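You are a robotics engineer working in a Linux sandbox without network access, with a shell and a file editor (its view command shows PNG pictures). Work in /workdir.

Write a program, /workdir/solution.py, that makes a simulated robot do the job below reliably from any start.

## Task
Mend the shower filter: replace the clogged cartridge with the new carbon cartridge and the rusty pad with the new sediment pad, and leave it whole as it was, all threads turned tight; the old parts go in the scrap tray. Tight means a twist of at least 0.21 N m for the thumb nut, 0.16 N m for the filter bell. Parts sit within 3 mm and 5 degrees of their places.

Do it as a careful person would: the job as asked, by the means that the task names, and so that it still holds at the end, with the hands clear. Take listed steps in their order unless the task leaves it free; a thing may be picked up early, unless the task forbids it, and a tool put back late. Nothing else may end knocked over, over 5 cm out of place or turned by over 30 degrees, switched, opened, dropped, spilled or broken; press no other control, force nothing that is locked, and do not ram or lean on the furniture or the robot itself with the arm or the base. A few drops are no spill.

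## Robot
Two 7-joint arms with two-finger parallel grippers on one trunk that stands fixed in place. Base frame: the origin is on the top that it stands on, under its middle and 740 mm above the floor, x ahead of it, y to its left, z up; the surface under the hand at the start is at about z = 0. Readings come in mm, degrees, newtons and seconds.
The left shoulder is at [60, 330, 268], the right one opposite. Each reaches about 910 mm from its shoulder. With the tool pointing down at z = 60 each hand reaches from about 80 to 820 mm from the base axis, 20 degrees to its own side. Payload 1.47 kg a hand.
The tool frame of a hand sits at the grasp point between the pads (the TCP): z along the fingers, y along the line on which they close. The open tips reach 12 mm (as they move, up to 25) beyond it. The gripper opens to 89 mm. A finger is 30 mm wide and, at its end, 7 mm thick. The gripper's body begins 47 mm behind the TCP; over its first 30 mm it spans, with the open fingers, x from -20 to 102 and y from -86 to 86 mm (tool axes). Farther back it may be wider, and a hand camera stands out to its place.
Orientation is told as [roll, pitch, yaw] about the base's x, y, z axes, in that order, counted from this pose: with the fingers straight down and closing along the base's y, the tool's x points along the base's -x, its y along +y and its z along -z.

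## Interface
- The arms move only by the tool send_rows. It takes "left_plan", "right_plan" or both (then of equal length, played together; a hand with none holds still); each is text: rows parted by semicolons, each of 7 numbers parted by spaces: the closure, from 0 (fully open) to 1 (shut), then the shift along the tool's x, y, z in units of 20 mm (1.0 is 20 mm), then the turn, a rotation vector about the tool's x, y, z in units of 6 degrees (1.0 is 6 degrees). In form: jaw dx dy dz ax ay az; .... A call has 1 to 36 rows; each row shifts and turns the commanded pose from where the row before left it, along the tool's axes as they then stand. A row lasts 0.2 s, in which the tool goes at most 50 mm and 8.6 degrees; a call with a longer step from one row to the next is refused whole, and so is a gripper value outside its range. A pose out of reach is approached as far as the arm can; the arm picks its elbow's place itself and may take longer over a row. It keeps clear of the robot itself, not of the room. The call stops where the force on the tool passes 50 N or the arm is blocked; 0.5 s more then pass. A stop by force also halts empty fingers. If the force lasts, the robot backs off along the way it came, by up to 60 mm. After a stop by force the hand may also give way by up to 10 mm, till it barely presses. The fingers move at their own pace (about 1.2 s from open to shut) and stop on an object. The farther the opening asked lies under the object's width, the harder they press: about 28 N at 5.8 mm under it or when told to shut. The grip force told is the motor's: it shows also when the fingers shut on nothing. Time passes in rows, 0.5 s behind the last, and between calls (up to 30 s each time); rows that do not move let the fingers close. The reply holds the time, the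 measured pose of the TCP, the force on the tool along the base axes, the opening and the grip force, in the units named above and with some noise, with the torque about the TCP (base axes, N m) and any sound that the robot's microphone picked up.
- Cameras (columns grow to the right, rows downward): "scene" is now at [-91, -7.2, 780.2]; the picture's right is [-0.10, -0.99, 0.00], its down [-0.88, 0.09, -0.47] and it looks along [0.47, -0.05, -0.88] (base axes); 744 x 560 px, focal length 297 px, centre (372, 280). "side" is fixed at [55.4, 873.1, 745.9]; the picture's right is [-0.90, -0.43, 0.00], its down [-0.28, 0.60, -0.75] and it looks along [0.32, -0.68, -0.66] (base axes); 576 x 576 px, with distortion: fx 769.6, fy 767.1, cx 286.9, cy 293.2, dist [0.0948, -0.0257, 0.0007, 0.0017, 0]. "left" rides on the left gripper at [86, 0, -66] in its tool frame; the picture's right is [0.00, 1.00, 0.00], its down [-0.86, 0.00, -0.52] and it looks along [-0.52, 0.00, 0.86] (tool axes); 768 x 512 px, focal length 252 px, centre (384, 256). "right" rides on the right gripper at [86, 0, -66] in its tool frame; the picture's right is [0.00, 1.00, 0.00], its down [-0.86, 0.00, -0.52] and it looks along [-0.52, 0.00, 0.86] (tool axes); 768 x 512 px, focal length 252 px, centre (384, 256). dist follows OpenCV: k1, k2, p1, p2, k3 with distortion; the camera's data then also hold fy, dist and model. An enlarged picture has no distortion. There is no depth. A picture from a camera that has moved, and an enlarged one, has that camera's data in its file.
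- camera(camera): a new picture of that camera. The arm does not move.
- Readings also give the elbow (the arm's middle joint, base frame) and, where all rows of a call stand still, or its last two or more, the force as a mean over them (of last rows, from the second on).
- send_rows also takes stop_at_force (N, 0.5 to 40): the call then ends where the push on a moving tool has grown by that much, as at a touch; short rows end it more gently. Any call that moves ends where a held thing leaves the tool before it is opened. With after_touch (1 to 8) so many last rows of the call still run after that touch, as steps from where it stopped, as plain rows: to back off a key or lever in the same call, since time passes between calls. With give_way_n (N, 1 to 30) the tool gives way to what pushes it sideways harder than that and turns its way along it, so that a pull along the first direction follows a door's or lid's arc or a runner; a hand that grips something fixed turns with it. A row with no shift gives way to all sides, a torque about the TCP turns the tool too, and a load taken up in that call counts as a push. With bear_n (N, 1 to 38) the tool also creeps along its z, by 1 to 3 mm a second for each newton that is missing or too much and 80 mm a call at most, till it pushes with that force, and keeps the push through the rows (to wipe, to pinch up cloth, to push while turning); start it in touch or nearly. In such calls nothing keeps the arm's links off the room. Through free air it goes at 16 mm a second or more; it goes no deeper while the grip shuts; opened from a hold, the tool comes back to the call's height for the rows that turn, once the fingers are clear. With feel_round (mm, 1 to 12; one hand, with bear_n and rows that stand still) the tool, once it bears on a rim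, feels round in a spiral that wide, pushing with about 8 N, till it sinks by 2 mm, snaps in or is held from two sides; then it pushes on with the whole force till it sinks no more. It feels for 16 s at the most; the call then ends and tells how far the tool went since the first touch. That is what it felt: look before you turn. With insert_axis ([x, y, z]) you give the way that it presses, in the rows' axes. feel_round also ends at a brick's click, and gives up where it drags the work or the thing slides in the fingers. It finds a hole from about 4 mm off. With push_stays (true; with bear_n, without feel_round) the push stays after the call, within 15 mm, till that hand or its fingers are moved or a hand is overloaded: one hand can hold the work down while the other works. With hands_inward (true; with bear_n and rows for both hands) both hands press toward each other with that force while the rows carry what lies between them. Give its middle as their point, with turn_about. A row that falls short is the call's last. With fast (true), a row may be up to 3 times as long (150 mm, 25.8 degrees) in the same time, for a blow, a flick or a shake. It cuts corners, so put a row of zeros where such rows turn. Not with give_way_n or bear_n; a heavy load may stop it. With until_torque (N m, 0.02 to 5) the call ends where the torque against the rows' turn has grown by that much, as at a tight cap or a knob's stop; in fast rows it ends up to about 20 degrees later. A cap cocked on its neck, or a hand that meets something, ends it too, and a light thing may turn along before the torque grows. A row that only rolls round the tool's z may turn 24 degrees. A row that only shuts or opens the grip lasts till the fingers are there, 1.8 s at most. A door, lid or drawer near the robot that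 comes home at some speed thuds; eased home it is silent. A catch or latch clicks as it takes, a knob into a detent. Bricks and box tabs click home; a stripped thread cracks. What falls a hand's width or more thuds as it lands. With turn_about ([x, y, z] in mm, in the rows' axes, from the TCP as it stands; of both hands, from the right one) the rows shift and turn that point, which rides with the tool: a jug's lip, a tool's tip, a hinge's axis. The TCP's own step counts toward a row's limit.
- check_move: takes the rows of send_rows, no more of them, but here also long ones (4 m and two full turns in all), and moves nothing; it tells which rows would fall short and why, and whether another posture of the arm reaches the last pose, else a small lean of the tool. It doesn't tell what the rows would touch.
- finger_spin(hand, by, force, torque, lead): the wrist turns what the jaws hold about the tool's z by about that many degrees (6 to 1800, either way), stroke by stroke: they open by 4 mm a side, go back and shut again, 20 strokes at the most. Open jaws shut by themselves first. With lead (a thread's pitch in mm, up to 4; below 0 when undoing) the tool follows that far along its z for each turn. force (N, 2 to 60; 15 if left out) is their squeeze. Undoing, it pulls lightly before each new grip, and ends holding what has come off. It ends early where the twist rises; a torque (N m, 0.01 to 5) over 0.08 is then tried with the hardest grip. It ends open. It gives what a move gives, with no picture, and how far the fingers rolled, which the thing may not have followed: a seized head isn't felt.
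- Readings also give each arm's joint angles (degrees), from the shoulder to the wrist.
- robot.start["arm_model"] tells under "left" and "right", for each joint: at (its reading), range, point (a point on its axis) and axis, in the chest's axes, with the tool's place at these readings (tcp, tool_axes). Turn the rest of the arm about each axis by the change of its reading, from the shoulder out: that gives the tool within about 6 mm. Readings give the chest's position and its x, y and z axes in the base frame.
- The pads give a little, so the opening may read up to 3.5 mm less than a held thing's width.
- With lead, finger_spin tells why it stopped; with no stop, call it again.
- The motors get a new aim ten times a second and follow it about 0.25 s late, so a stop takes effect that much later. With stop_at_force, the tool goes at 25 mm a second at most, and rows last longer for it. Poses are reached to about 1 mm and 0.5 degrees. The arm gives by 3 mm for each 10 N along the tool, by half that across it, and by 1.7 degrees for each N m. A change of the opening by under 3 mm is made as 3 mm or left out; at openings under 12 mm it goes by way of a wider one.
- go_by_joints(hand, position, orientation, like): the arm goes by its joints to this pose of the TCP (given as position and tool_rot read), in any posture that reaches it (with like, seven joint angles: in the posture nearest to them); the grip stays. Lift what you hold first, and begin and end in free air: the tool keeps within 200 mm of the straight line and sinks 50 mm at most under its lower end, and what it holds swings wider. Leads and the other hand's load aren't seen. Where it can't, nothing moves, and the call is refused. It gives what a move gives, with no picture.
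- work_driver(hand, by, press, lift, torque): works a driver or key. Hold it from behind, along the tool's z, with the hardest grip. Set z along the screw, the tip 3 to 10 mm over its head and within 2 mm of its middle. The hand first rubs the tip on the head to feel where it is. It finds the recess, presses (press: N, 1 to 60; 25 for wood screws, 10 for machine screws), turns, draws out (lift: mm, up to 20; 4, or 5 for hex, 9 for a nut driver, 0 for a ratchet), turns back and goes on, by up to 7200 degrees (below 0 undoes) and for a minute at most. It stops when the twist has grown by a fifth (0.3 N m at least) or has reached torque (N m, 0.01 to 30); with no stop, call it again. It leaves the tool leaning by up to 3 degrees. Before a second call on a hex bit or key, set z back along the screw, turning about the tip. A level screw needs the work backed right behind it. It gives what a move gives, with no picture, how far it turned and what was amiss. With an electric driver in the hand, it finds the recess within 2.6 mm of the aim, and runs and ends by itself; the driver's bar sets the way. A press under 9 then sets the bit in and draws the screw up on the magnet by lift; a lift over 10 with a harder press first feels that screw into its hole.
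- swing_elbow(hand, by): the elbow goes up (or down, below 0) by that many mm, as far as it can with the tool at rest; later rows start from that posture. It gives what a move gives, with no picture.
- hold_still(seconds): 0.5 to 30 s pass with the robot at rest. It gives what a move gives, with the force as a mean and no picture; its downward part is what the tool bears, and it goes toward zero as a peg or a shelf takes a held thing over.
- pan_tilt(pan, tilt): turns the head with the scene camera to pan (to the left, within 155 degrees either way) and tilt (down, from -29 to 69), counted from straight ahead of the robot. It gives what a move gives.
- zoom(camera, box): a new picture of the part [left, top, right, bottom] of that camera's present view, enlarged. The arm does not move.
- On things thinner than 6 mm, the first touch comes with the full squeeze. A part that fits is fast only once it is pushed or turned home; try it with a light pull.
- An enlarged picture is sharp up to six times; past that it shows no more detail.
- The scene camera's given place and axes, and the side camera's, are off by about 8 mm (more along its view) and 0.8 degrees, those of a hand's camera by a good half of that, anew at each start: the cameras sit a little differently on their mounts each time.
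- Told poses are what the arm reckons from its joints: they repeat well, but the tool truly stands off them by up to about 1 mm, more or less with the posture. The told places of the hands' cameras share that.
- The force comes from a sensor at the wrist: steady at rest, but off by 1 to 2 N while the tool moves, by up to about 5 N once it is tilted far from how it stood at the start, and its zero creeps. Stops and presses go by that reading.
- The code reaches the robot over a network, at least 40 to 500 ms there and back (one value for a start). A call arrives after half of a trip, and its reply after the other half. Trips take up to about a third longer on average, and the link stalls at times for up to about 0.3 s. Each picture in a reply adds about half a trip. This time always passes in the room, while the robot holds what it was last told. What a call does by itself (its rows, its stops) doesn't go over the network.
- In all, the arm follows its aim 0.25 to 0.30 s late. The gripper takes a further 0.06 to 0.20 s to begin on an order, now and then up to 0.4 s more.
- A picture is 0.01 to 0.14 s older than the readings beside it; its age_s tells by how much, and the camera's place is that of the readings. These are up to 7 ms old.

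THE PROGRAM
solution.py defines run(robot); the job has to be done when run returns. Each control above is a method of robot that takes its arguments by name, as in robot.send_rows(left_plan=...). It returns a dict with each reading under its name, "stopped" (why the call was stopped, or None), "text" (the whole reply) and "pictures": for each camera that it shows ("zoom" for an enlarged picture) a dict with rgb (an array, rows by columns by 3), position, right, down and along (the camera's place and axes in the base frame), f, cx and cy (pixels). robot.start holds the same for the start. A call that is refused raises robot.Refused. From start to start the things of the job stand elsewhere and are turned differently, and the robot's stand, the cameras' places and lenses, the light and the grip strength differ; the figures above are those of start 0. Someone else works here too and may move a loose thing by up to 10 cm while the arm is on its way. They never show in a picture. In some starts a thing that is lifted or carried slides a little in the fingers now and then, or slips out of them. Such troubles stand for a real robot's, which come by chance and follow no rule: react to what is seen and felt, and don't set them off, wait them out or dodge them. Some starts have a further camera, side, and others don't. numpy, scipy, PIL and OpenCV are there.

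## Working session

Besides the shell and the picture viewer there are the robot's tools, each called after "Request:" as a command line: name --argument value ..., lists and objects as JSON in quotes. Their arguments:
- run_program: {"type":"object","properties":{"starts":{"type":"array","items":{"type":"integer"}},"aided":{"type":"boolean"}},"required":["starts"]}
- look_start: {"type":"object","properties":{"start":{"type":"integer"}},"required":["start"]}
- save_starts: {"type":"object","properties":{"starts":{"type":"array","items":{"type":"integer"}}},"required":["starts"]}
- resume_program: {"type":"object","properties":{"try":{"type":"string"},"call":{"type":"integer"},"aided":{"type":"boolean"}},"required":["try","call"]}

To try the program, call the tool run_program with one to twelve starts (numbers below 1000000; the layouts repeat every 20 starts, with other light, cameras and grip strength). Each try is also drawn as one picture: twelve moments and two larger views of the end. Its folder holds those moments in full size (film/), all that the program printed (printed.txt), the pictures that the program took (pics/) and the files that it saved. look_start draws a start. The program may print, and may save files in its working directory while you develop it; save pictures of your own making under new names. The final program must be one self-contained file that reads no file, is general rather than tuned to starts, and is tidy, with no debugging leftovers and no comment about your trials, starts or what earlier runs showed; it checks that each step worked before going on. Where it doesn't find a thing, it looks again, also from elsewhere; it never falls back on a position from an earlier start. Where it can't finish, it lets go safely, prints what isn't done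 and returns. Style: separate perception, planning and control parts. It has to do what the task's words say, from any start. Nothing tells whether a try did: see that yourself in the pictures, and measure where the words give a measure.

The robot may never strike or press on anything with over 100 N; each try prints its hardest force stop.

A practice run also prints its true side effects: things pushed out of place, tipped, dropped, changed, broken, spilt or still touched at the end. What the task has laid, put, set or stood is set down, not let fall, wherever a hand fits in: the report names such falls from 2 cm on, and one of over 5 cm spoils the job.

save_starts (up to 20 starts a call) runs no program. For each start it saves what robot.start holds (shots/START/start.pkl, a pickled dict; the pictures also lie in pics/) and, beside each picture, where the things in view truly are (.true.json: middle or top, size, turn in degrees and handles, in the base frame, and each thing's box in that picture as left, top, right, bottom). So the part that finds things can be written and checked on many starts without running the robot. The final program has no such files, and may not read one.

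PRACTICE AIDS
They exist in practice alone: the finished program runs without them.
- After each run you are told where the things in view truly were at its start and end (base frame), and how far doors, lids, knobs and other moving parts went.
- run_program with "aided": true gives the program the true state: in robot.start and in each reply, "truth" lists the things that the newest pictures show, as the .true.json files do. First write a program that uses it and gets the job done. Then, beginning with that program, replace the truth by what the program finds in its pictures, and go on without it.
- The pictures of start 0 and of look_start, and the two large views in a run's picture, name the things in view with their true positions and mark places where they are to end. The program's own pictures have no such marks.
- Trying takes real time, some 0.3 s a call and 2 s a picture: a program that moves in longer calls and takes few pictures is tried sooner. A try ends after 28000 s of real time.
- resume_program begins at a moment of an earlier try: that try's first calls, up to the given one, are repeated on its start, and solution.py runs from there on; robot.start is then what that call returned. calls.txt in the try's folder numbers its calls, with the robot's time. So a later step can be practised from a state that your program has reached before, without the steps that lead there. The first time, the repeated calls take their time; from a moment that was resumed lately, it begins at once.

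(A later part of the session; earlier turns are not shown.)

View /workdir/v/a.png

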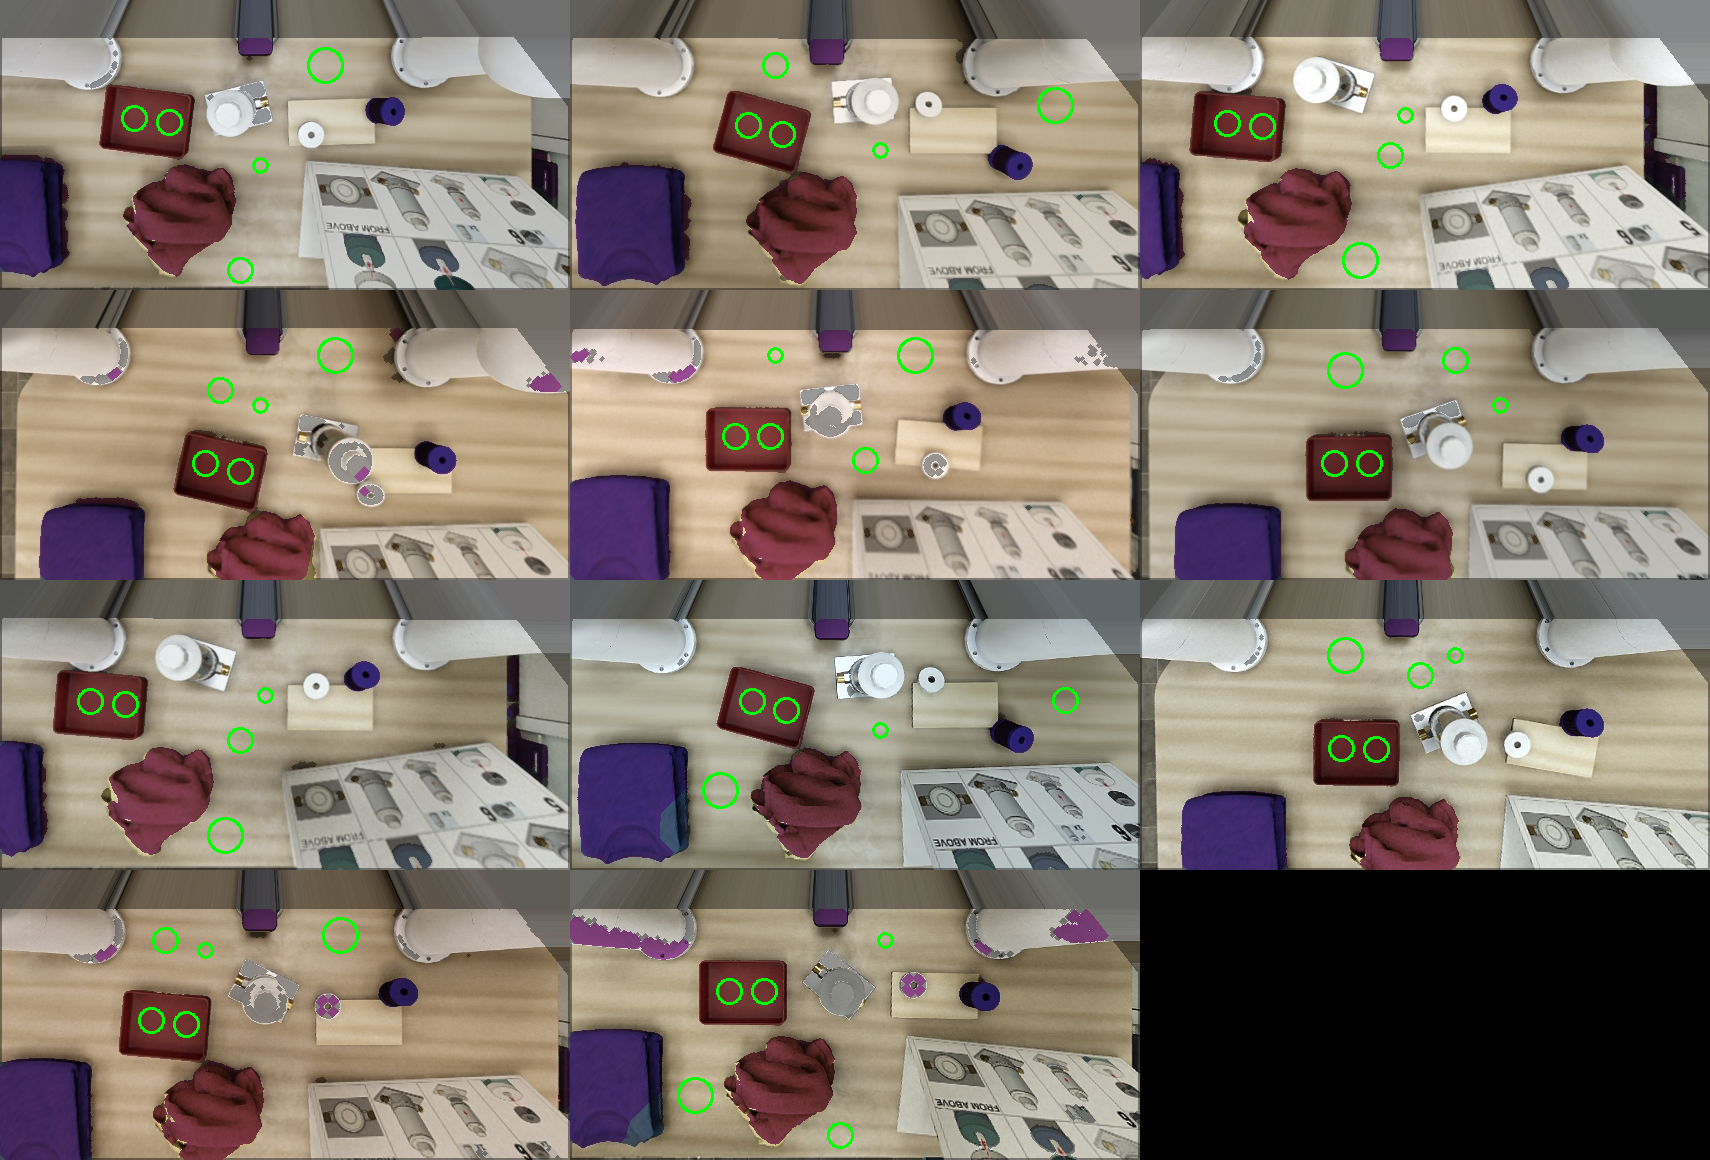

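```bash
cd /workdir && ls && wc -l src/*.py dev/*.py && cat src/a_geometry.py src/b_things.py
```

```text
build.py
dev
pics
runs
shots
solution.py
src
start0
tools_show.py
v
   114 src/a_geometry.py
   173 src/b_things.py
   332 src/c_perception.py
   278 src/d_planning.py
   189 src/e_control.py
   400 src/f_job.py
    25 dev/P.py
    40 dev/cal0.py
    36 dev/cal1.py
    19 dev/col.py
    11 dev/data.py
    24 dev/dims.py
    17 dev/e1.py
    22 dev/e2.py
    34 dev/e3.py
    34 dev/e4.py
    24 dev/e5.py
    35 dev/e6.py
    63 dev/e7.py
    30 dev/e8.py
    41 dev/e9.py
    73 dev/fit0.py
    20 dev/fk.py
    77 dev/lib0.py
    43 dev/mock.py
     9 dev/mont.py
    12 dev/t_board.py
    12 dev/t_dims.py
    22 dev/t_over.py
    21 dev/t_part.py
     7 dev/t_tray.py
   107 dev/tail.py
  2344 total
"""Mend the shower filter.

The file has five parts: geometry, the things of the job, perception, planning
and control, and last the job itself. Lengths are in mm, angles in degrees.
"""
import contextlib
import functools
import math
import re
from dataclasses import dataclass, replace

import cv2
import numpy as np
from scipy import ndimage
from scipy.spatial.transform import Rotation

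# =============================================================================
# Geometry
# =============================================================================

UP = np.array([0.0, 0.0, 1.0])
TOOL_DOWN = np.diag([-1.0, 1.0, -1.0])


def turn(vector):
    """Rotation matrix of a rotation vector in degrees."""
    return Rotation.from_rotvec(np.array(vector, float), degrees=True).as_matrix()


def turn_vector(matrix):
    return Rotation.from_matrix(matrix).as_rotvec(degrees=True)


def swing(start, end):
    """The least rotation that takes one unit vector to another."""
    axis = np.cross(start, end)
    size = np.linalg.norm(axis)
    return turn(axis / size * angle(start, end)) if size > 1e-9 else np.eye(3)


def angle(a, b):
    return math.degrees(math.acos(np.clip(np.dot(a, b), -1, 1)))


def bearing(vector):
    return math.degrees(math.atan2(vector[1], vector[0]))


def heading(degrees):
    return np.array([math.cos(math.radians(degrees)), math.sin(math.radians(degrees)), 0.0])


def wrap(degrees):
    return (degrees + 180) % 360 - 180


def flat_distance(a, b):
    return math.hypot(a[0] - b[0], a[1] - b[1])


class Pose:
    """A place p and axes R (as columns)."""

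    def __init__(self, p=(0, 0, 0), R=None):
        self.p = np.array(p, float)
        self.R = np.eye(3) if R is None else np.array(R, float)

    def __matmul__(self, other):
        return Pose(self.p + self.R @ other.p, self.R @ other.R)

    def __call__(self, points):
        return np.asarray(points, float) @ self.R.T + self.p

    def inverse(self):
        return Pose(-self.R.T @ self.p, self.R.T)

    def local(self, points):
        return (np.asarray(points, float) - self.p) @ self.R

    def moved(self, shift):
        return Pose(self.p + shift, self.R)

    def raised(self, height):
        return self.moved(UP * height)

    def at_height(self, z):
        return Pose([self.p[0], self.p[1], z], self.R)

    def nudged(self, change):
        """Shifted and turned in its own axes by six numbers."""
        return self @ Pose(change[:3], turn(change[3:]))

    @property
    def axis(self):
        return self.R[:, 2]

    @property
    def yaw(self):
        return bearing(self.R[:, 0])

    @property
    def tilt(self):
        return min(angle(self.axis, UP), angle(self.axis, -UP))


def upright(x, y, z=0.0, yaw=0.0):
    return Pose([x, y, z], turn([0, 0, yaw]))


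def tool_down(point, azimuth):
    """The tool pointing down, with its camera toward the azimuth."""
    return Pose(point, turn([0, 0, azimuth - 180]) @ TOOL_DOWN)


# =============================================================================
# The things of the job
# =============================================================================


@dataclass(frozen=True)
class Cylinder:
    """A cylinder on the z axis. `seen` names the edges that show in pictures."""
    radius: float
    foot: float
    top: float
    seen: str = "top foot side"

    def edges(self, eye):
        """Points on its edges as seen from the eye, and their tangents."""
        edges = []
        for name, z in (("top", self.top), ("foot", self.foot)):
            if name in self.seen:
                a = np.linspace(0, 2 * np.pi, int(24 + 2 * self.radius), endpoint=False)
                ring = np.c_[np.cos(a), np.sin(a), 0 * a]
                edges.append((ring * self.radius + UP * z, np.cross(UP, ring)))
        distance = math.hypot(eye[0], eye[1])
        if "side" in self.seen and distance > 1.2 * self.radius:
            line = np.outer(np.arange(self.foot + 1.5, self.top - 1, 3), UP)
            aside = math.degrees(math.acos(self.radius / distance))
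            for way in (bearing(eye) - aside, bearing(eye) + aside):
                edges.append((line + self.radius * heading(way), 0 * line + UP))
        return edges

    def hides(self, points, eye):
        ray = eye - points
        rise = np.where(abs(ray[:, 2]) < 1e-6, 1e-6, ray[:, 2])
        ends = (np.array([[self.foot + 0.2], [self.top - 0.2]]) - points[:, 2]) / rise
        first, last = np.maximum(ends.min(0), 0), np.minimum(ends.max(0), 1)
        along = -(points[:, :2] * ray[:, :2]).sum(1) / ((ray[:, :2] ** 2).sum(1) + 1e-9)
        nearest = points[:, :2] + np.clip(along, first, last)[:, None] * ray[:, :2]
        return (first < last) & (np.hypot(*nearest.T) < self.radius - 0.05)

    def gap(self, points):
        aside = np.hypot(points[:, 0], points[:, 1]) - self.radius
        return np.maximum(aside, np.maximum(points[:, 2] - self.top, self.foot - points[:, 2]))


@dataclass(frozen=True)
class Box:
    """A box about the z axis, of which the upper outline shows. With a wall it is hollow."""
    half_x: float
    half_y: float
    foot: float
    top: float
    seen: str = "top"
    wall: float = 0.0

    def edges(self, eye):
        edges = []
        for side in range(4 if self.seen else 0):
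            out, half = (self.half_y, self.half_x) if side % 2 else (self.half_x, self.half_y)
            tangent = heading(90 * side + 90)
            line = np.outer(np.linspace(-0.85, 0.85, 26) * half, tangent)
            edges.append((line + out * heading(90 * side) + UP * self.top, 0 * line + tangent))
        return edges

    def hides(self, points, eye):
        return np.zeros(len(points), bool)

    def gap(self, points):
        aside = np.maximum(abs(points[:, 0]) - self.half_x, abs(points[:, 1]) - self.half_y)
        if self.wall:
            aside = np.maximum(aside, -aside - self.wall)
        return np.maximum(aside, points[:, 2] - self.top)


def lifted(shape, height, **changes):
    return tuple(replace(solid, foot=solid.foot + height, top=solid.top + height, **changes)
                 for solid in shape)


@dataclass(frozen=True)
class Colour:
    """Log ratios to the table's wood: red to green, blue to green, and brightness."""
    mean: tuple
    spread: tuple

    def likeness(self, tones):
        return np.exp(-0.5 * (((tones - self.mean) / self.spread) ** 2).sum(-1))


WOOD = Colour((0.0, 0.0, 0.0), (0.09, 0.1, 0.45))
WHITE = Colour((-0.09, 0.15, 0.33), (0.06, 0.06, 0.2))
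PAPER = Colour((-0.08, 0.13, 0.05), (0.06, 0.06, 0.25))
GREY = Colour((-0.1, 0.19, -0.05), (0.06, 0.07, 0.4))
BLUE = Colour((-0.5, 0.6, -0.35), (0.22, 0.22, 0.4))
TEAL = Colour((-0.55, 0.12, 0.05), (0.22, 0.12, 0.4))
ORANGE = Colour((0.45, -0.42, -0.25), (0.18, 0.25, 0.4))
TAN = Colour((0.03, -0.08, -0.3), (0.06, 0.09, 0.2))
RED = Colour((0.8, 0.15, -0.8), (0.35, 0.15, 0.6))


@dataclass(frozen=True, eq=False)
class Part:
    """A round part of the filter. Its frame is at the middle of its foot, z up its axis."""
    name: str
    shape: tuple
    colour: Colour
    face: tuple          # inner radius, outer radius and height of its coloured upper face
    seat: float          # height of its foot in the whole filter
    height: float
    width: float         # across the place where it is gripped
    tips: float          # height of the finger tips over its foot when gripped
    pitch: float = 0.0   # of its thread
    thread: float = 0.0  # how far over the seat its foot meets the thread
    tight: float = 0.0   # the least twist, in N m

    @property
    def radius(self):
        return max(solid.radius for solid in self.shape)

    def middle(self, pose):
        return pose(UP * self.height / 2)

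    def lowest(self, pose):
        return (self.middle(pose)[2] - self.height / 2 * abs(pose.axis[2])
                - self.radius * math.hypot(*pose.axis[:2]))


def disc(name, colour, height, seat):
    shape = (Cylinder(24.9, 0.7, height - 0.7), Cylinder(6.6, 0.7, height - 0.7, "top foot"))
    return Part(name, shape, colour, (7, 25, height), seat, height, width=50, tips=2.5)


def cartridge(name, colour):
    shape = (Cylinder(24.9, 0.8, 5.4, "top foot"), Cylinder(24.3, 6.4, 36, "foot side"),
             Cylinder(24.9, 36.6, 41.3, "top foot"), Cylinder(6.6, 0.7, 41.3, "top"))
    return Part(name, shape, colour, (7, 25, 42), seat=46, height=42, width=50, tips=21)


OLD_CARTRIDGE = cartridge("clogged cartridge", TAN)
NEW_CARTRIDGE = cartridge("new carbon cartridge", BLUE)
RING = disc("mineral ring", TEAL, height=16, seat=88)
OLD_PAD = disc("rusty pad", ORANGE, height=12, seat=104)
NEW_PAD = disc("new sediment pad", WHITE, height=12, seat=104)
NUT = Part("thumb nut", (Cylinder(14.6, 0.7, 13.3), Cylinder(4.4, 0.7, 13.5, "top")),
           GREY, (4.6, 14.5, 14), seat=116, height=14, width=29, tips=3,
           pitch=1.25, thread=11, tight=0.21)
BELL = Part("filter bell",
            (Cylinder(34, 0, 12, ""), Cylinder(31.5, 12, 101, ""),
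             Cylinder(32.5, 101, 103.8, "top foot"), Cylinder(16.7, 108, 128.8, "top side"),
             Cylinder(14.75, 128.8, 131, "top")),
            WHITE, (0, 32, 104), seat=36, height=131, width=33.5, tips=115.5,
            pitch=2.5, thread=7.5, tight=0.16)

STEM_TOP = 128.0
BASE = (Box(58.6, 40.9, 0, 8), Box(66, 12, 0, 34, ""), Cylinder(35, 8, 46, ""))
STEM = (Cylinder(6, 46, 113, "side"), Cylinder(4, 113, 127, "side"),
        Cylinder(3, 127, STEM_TOP, "top"))
TRAY_FLOOR = 4.0
TRAY = (Box(80, 60, 0, 30, wall=5),)
BOARD_TOP = 8.0
BOARD = (Box(45, 85, 0, BOARD_TOP),)
LEAFLET = (Box(148.5, 210, -150, 0),)
LEAFLET_FACE = Pose(R=turn([0, -63, 0])) @ Pose([148.5, 0, 0])


def filter_shape(parts):
    """The head with these parts on it. Discs have play on the stem, so they only hide."""
    if BELL in parts:
        return BASE + lifted(BELL.shape, BELL.seat)
    shape = BASE + STEM
    for part in parts:
        shape += lifted(part.shape, part.seat, **({} if part.pitch else {"seen": ""}))
    return shape
```

```bash
cd /workdir && cat src/c_perception.py
```

```text
# =============================================================================
# Perception
# =============================================================================

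CELL = 2.0
TABLE = np.stack(np.meshgrid(np.arange(-60, 520, CELL), np.arange(-520, 620, CELL), [0.0],
                             indexing="ij"), -1)[:, :, 0]

# How firmly a fit holds on to its first guess: x, y, z and the turns about them.
FREE_PART = np.array([0.01, 0.01, 0.01, 0.02, 0.02, 1e3])
LEVEL = np.array([0.01, 0.01, 0.01, 1e4, 1e4, 0.01])
STANDING = np.array([0.01, 0.01, 3.0, 40.0, 40.0, 0.01])
ON_TABLE = np.array([0.01, 0.01, 1e3, 1e4, 1e4, 0.01])
MOUNT = np.array([0.02, 0.02, 0.02, 1.0, 1.0, 1.0])


def picture_pose(picture):
    axes = np.c_[picture["right"], picture["down"], picture["along"]]
    return Pose(picture["position"], Rotation.from_matrix(axes).as_matrix())


def sample(image, pixels):
    pixels = np.clip(pixels, -9, 9999).astype(np.float32)
    return cv2.remap(image, pixels[..., 0], pixels[..., 1], cv2.INTER_LINEAR,
                     borderMode=cv2.BORDER_REPLICATE)


def cell_of(points):
    index = np.round((points[..., :2] - TABLE[0, 0, :2]) / CELL).astype(int)
    index = np.clip(index, 0, np.array(TABLE.shape[:2]) - 1)
    return index[..., 0], index[..., 1]


class View:
    """A picture, with its camera's told place corrected by the error of the mount."""

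    def __init__(self, picture, mount, wood=None):
        self.told = picture_pose(picture)
        self.pose = self.told @ mount
        self.focus = picture["f"]
        self.centre = np.array([picture["cx"], picture["cy"]]) - 0.5
        self.rgb = np.asarray(picture["rgb"], np.float32)[..., :3]
        self.lab = cv2.cvtColor(self.rgb / 255, cv2.COLOR_RGB2Lab) * np.float32([1, 1.5, 1.5])
        self.smooth = cv2.GaussianBlur(self.lab, (0, 0), 1.0)
        self.wood = self.table_colour() if wood is None else wood
        red, green, blue = np.moveaxis(np.log((self.rgb + 2) / (np.float32(self.wood) + 2)), -1, 0)
        self.tones = np.stack([red - green, blue - green, green], -1)

    def project(self, points, pose=None):
        local = (pose or self.pose).local(points)
        return self.centre + self.focus * local[..., :2] / np.maximum(local[..., 2:], 1)

    def scale(self, points):
        """Pixels for each mm at these points."""
        return self.focus / np.maximum(self.pose.local(points)[..., 2], 1)

    def shows(self, points):
        pixels = self.project(points)
        return ((pixels > 2) & (pixels < np.array(self.rgb.shape[1::-1]) - 3)).all(-1)

    def table_colour(self):
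        near = TABLE[(abs(TABLE[..., 0] - 170) < 120) & (abs(TABLE[..., 1]) < 260)][::7]
        return np.median(sample(self.rgb, self.project(near[self.shows(near)])[None])[0], 0)

    def tones_at(self, points):
        return sample(self.tones, self.project(points))

    def likeness(self, colour, points):
        return colour.likeness(self.tones_at(points)) * self.shows(points)

    def outline(self, shape, pose):
        """A shape's visible edges: own points, pixels, normals in the picture, scales."""
        eye = pose.local(self.pose.p)
        points, tangents = map(np.vstack, zip(*(e for solid in shape for e in solid.edges(eye))))
        hidden = np.any([solid.hides(points, eye) for solid in shape], 0)
        keep = ~hidden & self.shows(pose(points))
        points, tangents = points[keep], tangents[keep]
        pixels = self.project(pose(points))
        along = self.project(pose(points + 0.1 * tangents)) - pixels
        normals = along[:, ::-1] * [-1, 1] / (np.linalg.norm(along, axis=1)[:, None] + 1e-9)
        return points, pixels, normals, self.scale(pose(points))


class Edges:
    """The edges that a view has within some mm of a shape's outline."""

    def __init__(self, view, shape, pose, reach):
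        self.view = view
        self.points, pixels, self.normals, self.scales = view.outline(shape, pose)
        self.pixels, self.weights = pixels, np.zeros(len(pixels))
        if len(pixels) == 0:
            return
        width = max(reach * np.median(self.scales), 2.5)
        steps = np.arange(-math.ceil(width) - 1, math.ceil(width) + 1.1, 0.5)
        lines = pixels[:, None] + steps[:, None] * self.normals[:, None]
        along = self.normals[:, None, ::-1] * [-2, 2]
        profile = sum(sample(view.smooth, lines + k * along) for k in (-1, 0, 1)) / 3
        slope = np.linalg.norm(profile[:, 2:] - profile[:, :-2], axis=2)
        before, here, after = slope[:, :-2], slope[:, 1:-1], slope[:, 2:]
        peaks = (here >= before) & (here > after) & (here > 0.7)
        merit = peaks * np.sqrt(here) * np.exp(-(steps[2:-2] / width) ** 2)
        best = np.arange(len(pixels)), merit.argmax(1)
        bend = np.minimum(before[best] - 2 * here[best] + after[best], -1e-6)
        offset = steps[2:-2][best[1]] + np.clip(0.25 * (before[best] - after[best]) / bend, -1, 1)
        self.pixels = pixels + offset[:, None] * self.normals
        self.weights = peaks[best] * np.minimum(here[best] / 3, 1)

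    def misses(self, pose, camera=None):
        """How far, in mm, the outline at this pose lies from the edges."""
        pixels = self.view.project(pose(self.points), camera)
        return ((pixels - self.pixels) * self.normals).sum(1) / self.scales

    def support(self, pose):
        """The share of the outline that lies on an edge."""
        close = abs(self.misses(pose)) < np.maximum(0.5, 1.2 / self.scales)
        return (close * np.minimum(2 * self.weights, 1)).sum() / max(len(close), 40)


@dataclass
class Fit:
    pose: Pose
    support: float


def solve(misses, weights, stiffness, change, tolerance):
    """Robust Gauss-Newton steps; the stiffness draws the change toward zero."""
    for _ in range(4):
        now = misses(change)
        slopes = np.array([misses(change + d) - now for d in 1e-3 * np.eye(len(change))]) / 1e-3
        trust = weights / (1 + (now / tolerance) ** 2)
        change = change - np.linalg.solve((slopes * trust) @ slopes.T + np.diag(stiffness),
                                          slopes @ (trust * now) + stiffness * change)
    return change


def refine(view, shape, guess, stiffness, reaches=(3, 2, 1.2, 0.8, 0.8)):
    """Draw a shape's outline onto the edges near it."""
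    change = np.zeros(6)
    for reach in reaches:
        edges = Edges(view, shape, guess.nudged(change), reach)
        change = solve(lambda c: edges.misses(guess.nudged(c)), edges.weights, stiffness,
                       change, reach / 3)
    pose = guess.nudged(change)
    return Fit(pose, edges.support(pose))


def align(view, shape, guesses, span, step=1.0):
    """Slide each guess level over the picture to where its outline meets the most edges."""
    size = step * float(view.scale(guesses[0].p))
    blurred = cv2.GaussianBlur(view.lab, (0, 0), max(0.8 * size, 0.8))
    slopes = [cv2.Sobel(blurred, -1, *order) * (max(size, 1) / 8) for order in ((1, 0), (0, 1))]
    line = np.arange(-span, span + 0.1, step)
    shifts = np.stack(np.meshgrid(line, line, [0.0]), -1).reshape(-1, 3)
    fits = []
    for guess in guesses:
        points, _, normals, _ = view.outline(shape, guess)
        if len(points) < 20:
            continue
        few = slice(None, None, 1 + len(points) // 130)
        moved = guess(points[few]) + shifts[:, None]
        across, down = (sample(slope, view.project(moved)) for slope in slopes)
        x, y = normals[few].T[..., None].astype(np.float32)
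        strength = np.maximum(np.linalg.norm(across * x + down * y, axis=2)
                              - np.linalg.norm(across * y - down * x, axis=2), 0)
        scores = (strength / (strength + 2) * view.shows(moved)).mean(1)
        fits.append(Fit(guess.moved(shifts[scores.argmax()]), scores.max()))
    return [fit.pose for fit in sorted(fits, key=lambda fit: -fit.support)]


def best_fit(view, shape, guesses, stiffness, span, step=1.0, tries=3):
    poses = align(view, shape, guesses, span, step)[:tries]
    fits = [refine(view, shape, pose, stiffness) for pose in poses]
    return max(fits, key=lambda fit: fit.support, default=Fit(guesses[0], 0.0))


def has_colour(view, part, pose):
    """Whether the part's face has its hue; enlarged pictures differ in brightness."""
    inner, outer, height = part.face
    ring = np.array([heading(a) for a in range(0, 360, 10)]) * (inner + 2 * outer) / 3
    tones = np.median(view.tones_at(pose(ring + UP * height)[None])[0], 0)
    return part.colour.likeness(np.r_[tones[:2], part.colour.mean[2]]) > 0.05


def tipped(part, pose, tilt, ways):
    """The pose tipped about the part's upper face, in so many directions."""
    face = Pose(UP * part.face[2])
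    return [pose @ face @ Pose(R=turn(tilt * heading(360 * k / ways))) @ face.inverse()
            for k in range(ways)]


def swung(part, pose, axis):
    """The pose, and poses swung from it about an axis through the place of the grip."""
    pivot = Pose(pose(UP * (part.tips + part.height) / 2))
    return [pivot @ Pose(R=turn(by * axis)) @ pivot.inverse() @ pose
            for by in (0, -8, 8, -18, 18, -30, 30)]


def measure_part(view, part, guesses, span, axis=UP):
    """The pose of a part near one of the guesses, or None.

    A part that is all but square to the axis, or all but on its seat, is taken to be so.
    """
    fit = best_fit(view, part.shape, guesses, FREE_PART, span, tries=9)
    if fit.support < 0.6 or not has_colour(view, part, fit.pose):
        return None
    if angle(fit.pose.axis, axis) > 3:
        return fit.pose
    pose = Pose(fit.pose(UP * part.height) - axis * part.height,
                swing(fit.pose.axis, axis) @ fit.pose.R)
    pose = refine(view, part.shape, pose, LEVEL, (1.2, 0.8)).pose
    if abs(pose.p[2] - part.seat) < 2:
        pose = refine(view, part.shape, pose.at_height(part.seat), ON_TABLE, (2, 1.2, 0.8)).pose
    return pose


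def measure_head(view, stack, guess):
    """The pose of the head with these parts on it, close to the guess, or None."""
    fit = best_fit(view, filter_shape(stack), [upright(*guess.p[:2], yaw=guess.yaw)], STANDING, 8)
    return fit.pose if fit.support > 0.5 else None


def find_head(view, near, span):
    """The head's rough pose, by the outline of its foot plate, or None."""
    guesses = [upright(*near[:2], yaw=yaw) for yaw in range(0, 180, 6)]
    fit = best_fit(view, BASE + (Cylinder(33, 46, 140, ""),), guesses, LEVEL, span, 3.0)
    return upright(*fit.pose.p[:2], yaw=fit.pose.yaw) if fit.support > 0.5 else None


def calibrate(views, shape, guess):
    """The error of a hand camera's mount, from views of one standing thing, or None."""
    loose = np.array([0.01, 0.01, 0.01, 1.0, 1.0, 0.1])
    heights = [guess.raised(z) for z in (-10, -5, 0, 5, 10)]
    poses = [best_fit(view, shape, heights, loose, 18).pose for view in views]
    change = np.zeros(12)
    for reach in (6, 2, 1.5, 1.2, 0.8, 0.8):
        edges = [Edges(view, shape, pose, min(reach, 2)) for view, pose in zip(views, poses)]

        def misses(c):
            mount, pose = Pose().nudged(c[:6]), guess.nudged(c[6:])
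            return np.concatenate([e.misses(pose, e.view.told @ mount) for e in edges])

        weights = np.concatenate([e.weights for e in edges])
        stiffness = np.r_[MOUNT, STANDING * [1, 1, 1e4, 1, 1, 1]]
        change = solve(misses, weights, stiffness, change, reach / 3)
        mount, poses = Pose().nudged(change[:6]), [guess.nudged(change[6:])] * len(views)
        for view in views:
            view.pose = view.told @ mount
    good = np.median([e.support(poses[0]) for e in edges]) > 0.6
    return mount if good else None


def sightings(view, part, foot, most=4):
    """Places in a wide view where a face of the part's size and colour shows, best first."""
    inner, outer, height = part.face
    radii = np.hypot(*np.mgrid[-24:25, -24:25]) * CELL
    face = (radii > inner + 1) & (radii < outer - 1)
    around = (radii > outer + 3) & (radii < outer + 11)
    hole = radii < inner - 1
    pattern = face / face.sum() - 0.8 * around / around.sum() - 0.25 * hole / max(hole.sum(), 1)
    score = cv2.filter2D(view.likeness(part.colour, TABLE + UP * (foot + height)), -1, pattern)
    peaks = (score == ndimage.maximum_filter(score, int(2 * outer / CELL))) & (score > 0.1)
    return [Pose(p + UP * foot) for p in TABLE[peaks][np.argsort(-score[peaks])]][:most]


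def measure_tray(view, guess, span=14):
    guesses = [guess.nudged([0, 0, 0, 0, 0, by]) for by in (0, -4, 4)]
    fit = best_fit(view, TRAY, guesses, ON_TABLE, span, 2.0)
    floor = fit.pose(np.mgrid[-60:61:10, -40:41:10, 15:16].T.reshape(1, -1, 3))
    return fit.pose if fit.support > 0.3 and view.likeness(RED, floor).mean() > 0.25 else None


def find_tray(view):
    """The largest red patch of the tray's size."""
    labels, count = ndimage.label(view.likeness(RED, TABLE + UP * 25) > 0.2)
    for label in 1 + np.argsort(-np.bincount(labels.ravel())[1:])[:min(count, 3)]:
        middle, sides, yaw = cv2.minAreaRect(TABLE[labels == label][:, :2].astype(np.float32))
        if 135 < max(sides) < 200 and 95 < min(sides) < 150:
            return measure_tray(view, upright(*middle, yaw=yaw + 90 * (sides[0] < sides[1])))
    return None


def find_board(view, near):
    guesses = [upright(*near[:2], yaw=yaw) for yaw in range(-24, 25, 4)]
    fit = best_fit(view, BOARD, guesses, ON_TABLE, 100, 3.0)
    return fit.pose if fit.support > 0.4 else None


def find_leaflet(view):
    """The pose of the leaflet's face: paper inside its outline, none just outside."""
    def grid(xs, ys):
        return LEAFLET_FACE(np.stack(np.meshgrid(xs, ys, [0.0]), -1).reshape(-1, 3))

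    inside = np.vstack([grid([-141, -132], np.linspace(-200, 200, 12)),
                        grid(np.linspace(-120, 60, 6), [-203, 203])])
    outside = np.vstack([grid([-156, -170], np.linspace(-200, 200, 12)),
                         grid(np.linspace(-120, 60, 6), [-222, 222])])
    places = TABLE[140::2, ::4].reshape(-1, 1, 3)
    paper = np.pad(PAPER.likeness(view.tones)[1:-1, 1:-1], 1)
    best = Fit(None, 0.35)
    for yaw in range(-24, 25, 3):
        within, without = (sample(paper, view.project(places + upright(0, 0, yaw=yaw)(points)))
                           for points in (inside, outside))
        scores = within.mean(1) - without.mean(1)
        if scores.max() > best.support:
            best = Fit(upright(*places[scores.argmax(), 0, :2], yaw=yaw) @ LEAFLET_FACE,
                       scores.max())
    return best.pose


def shadow_of(view, shape, pose):
    """The cells of the table that a thing covers in a view."""
    points = []
    for solid in shape:
        eye = pose.local(view.pose.p)
        points += [edge[0] for z in (solid.foot, solid.top)
                   for edge in replace(solid, top=z, seen="top").edges(eye)]
    rays = pose(np.vstack(points)) - view.pose.p
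    ground = view.pose.p - rays * (view.pose.p[2] / np.minimum(rays[:, 2:], -1))
    mask = np.zeros(TABLE.shape[:2], np.uint8)
    cv2.fillConvexPoly(mask, cv2.convexHull(np.stack(cell_of(ground)[::-1], -1)), 1)
    return ndimage.binary_dilation(mask, iterations=8)


def map_table(view, things):
    """For each cell, how far it is to the end of the bare wood and to unknown clutter."""
    wood = view.likeness(WOOD, TABLE) > 0.15
    known = np.any([shadow_of(view, shape, pose) for shape, pose in things], 0)
    clutter = ndimage.binary_opening(~wood & ~known & view.shows(TABLE), iterations=5)
    return (CELL * ndimage.distance_transform_edt(ndimage.binary_closing(wood, iterations=2)),
            CELL * ndimage.distance_transform_edt(~clutter))
```

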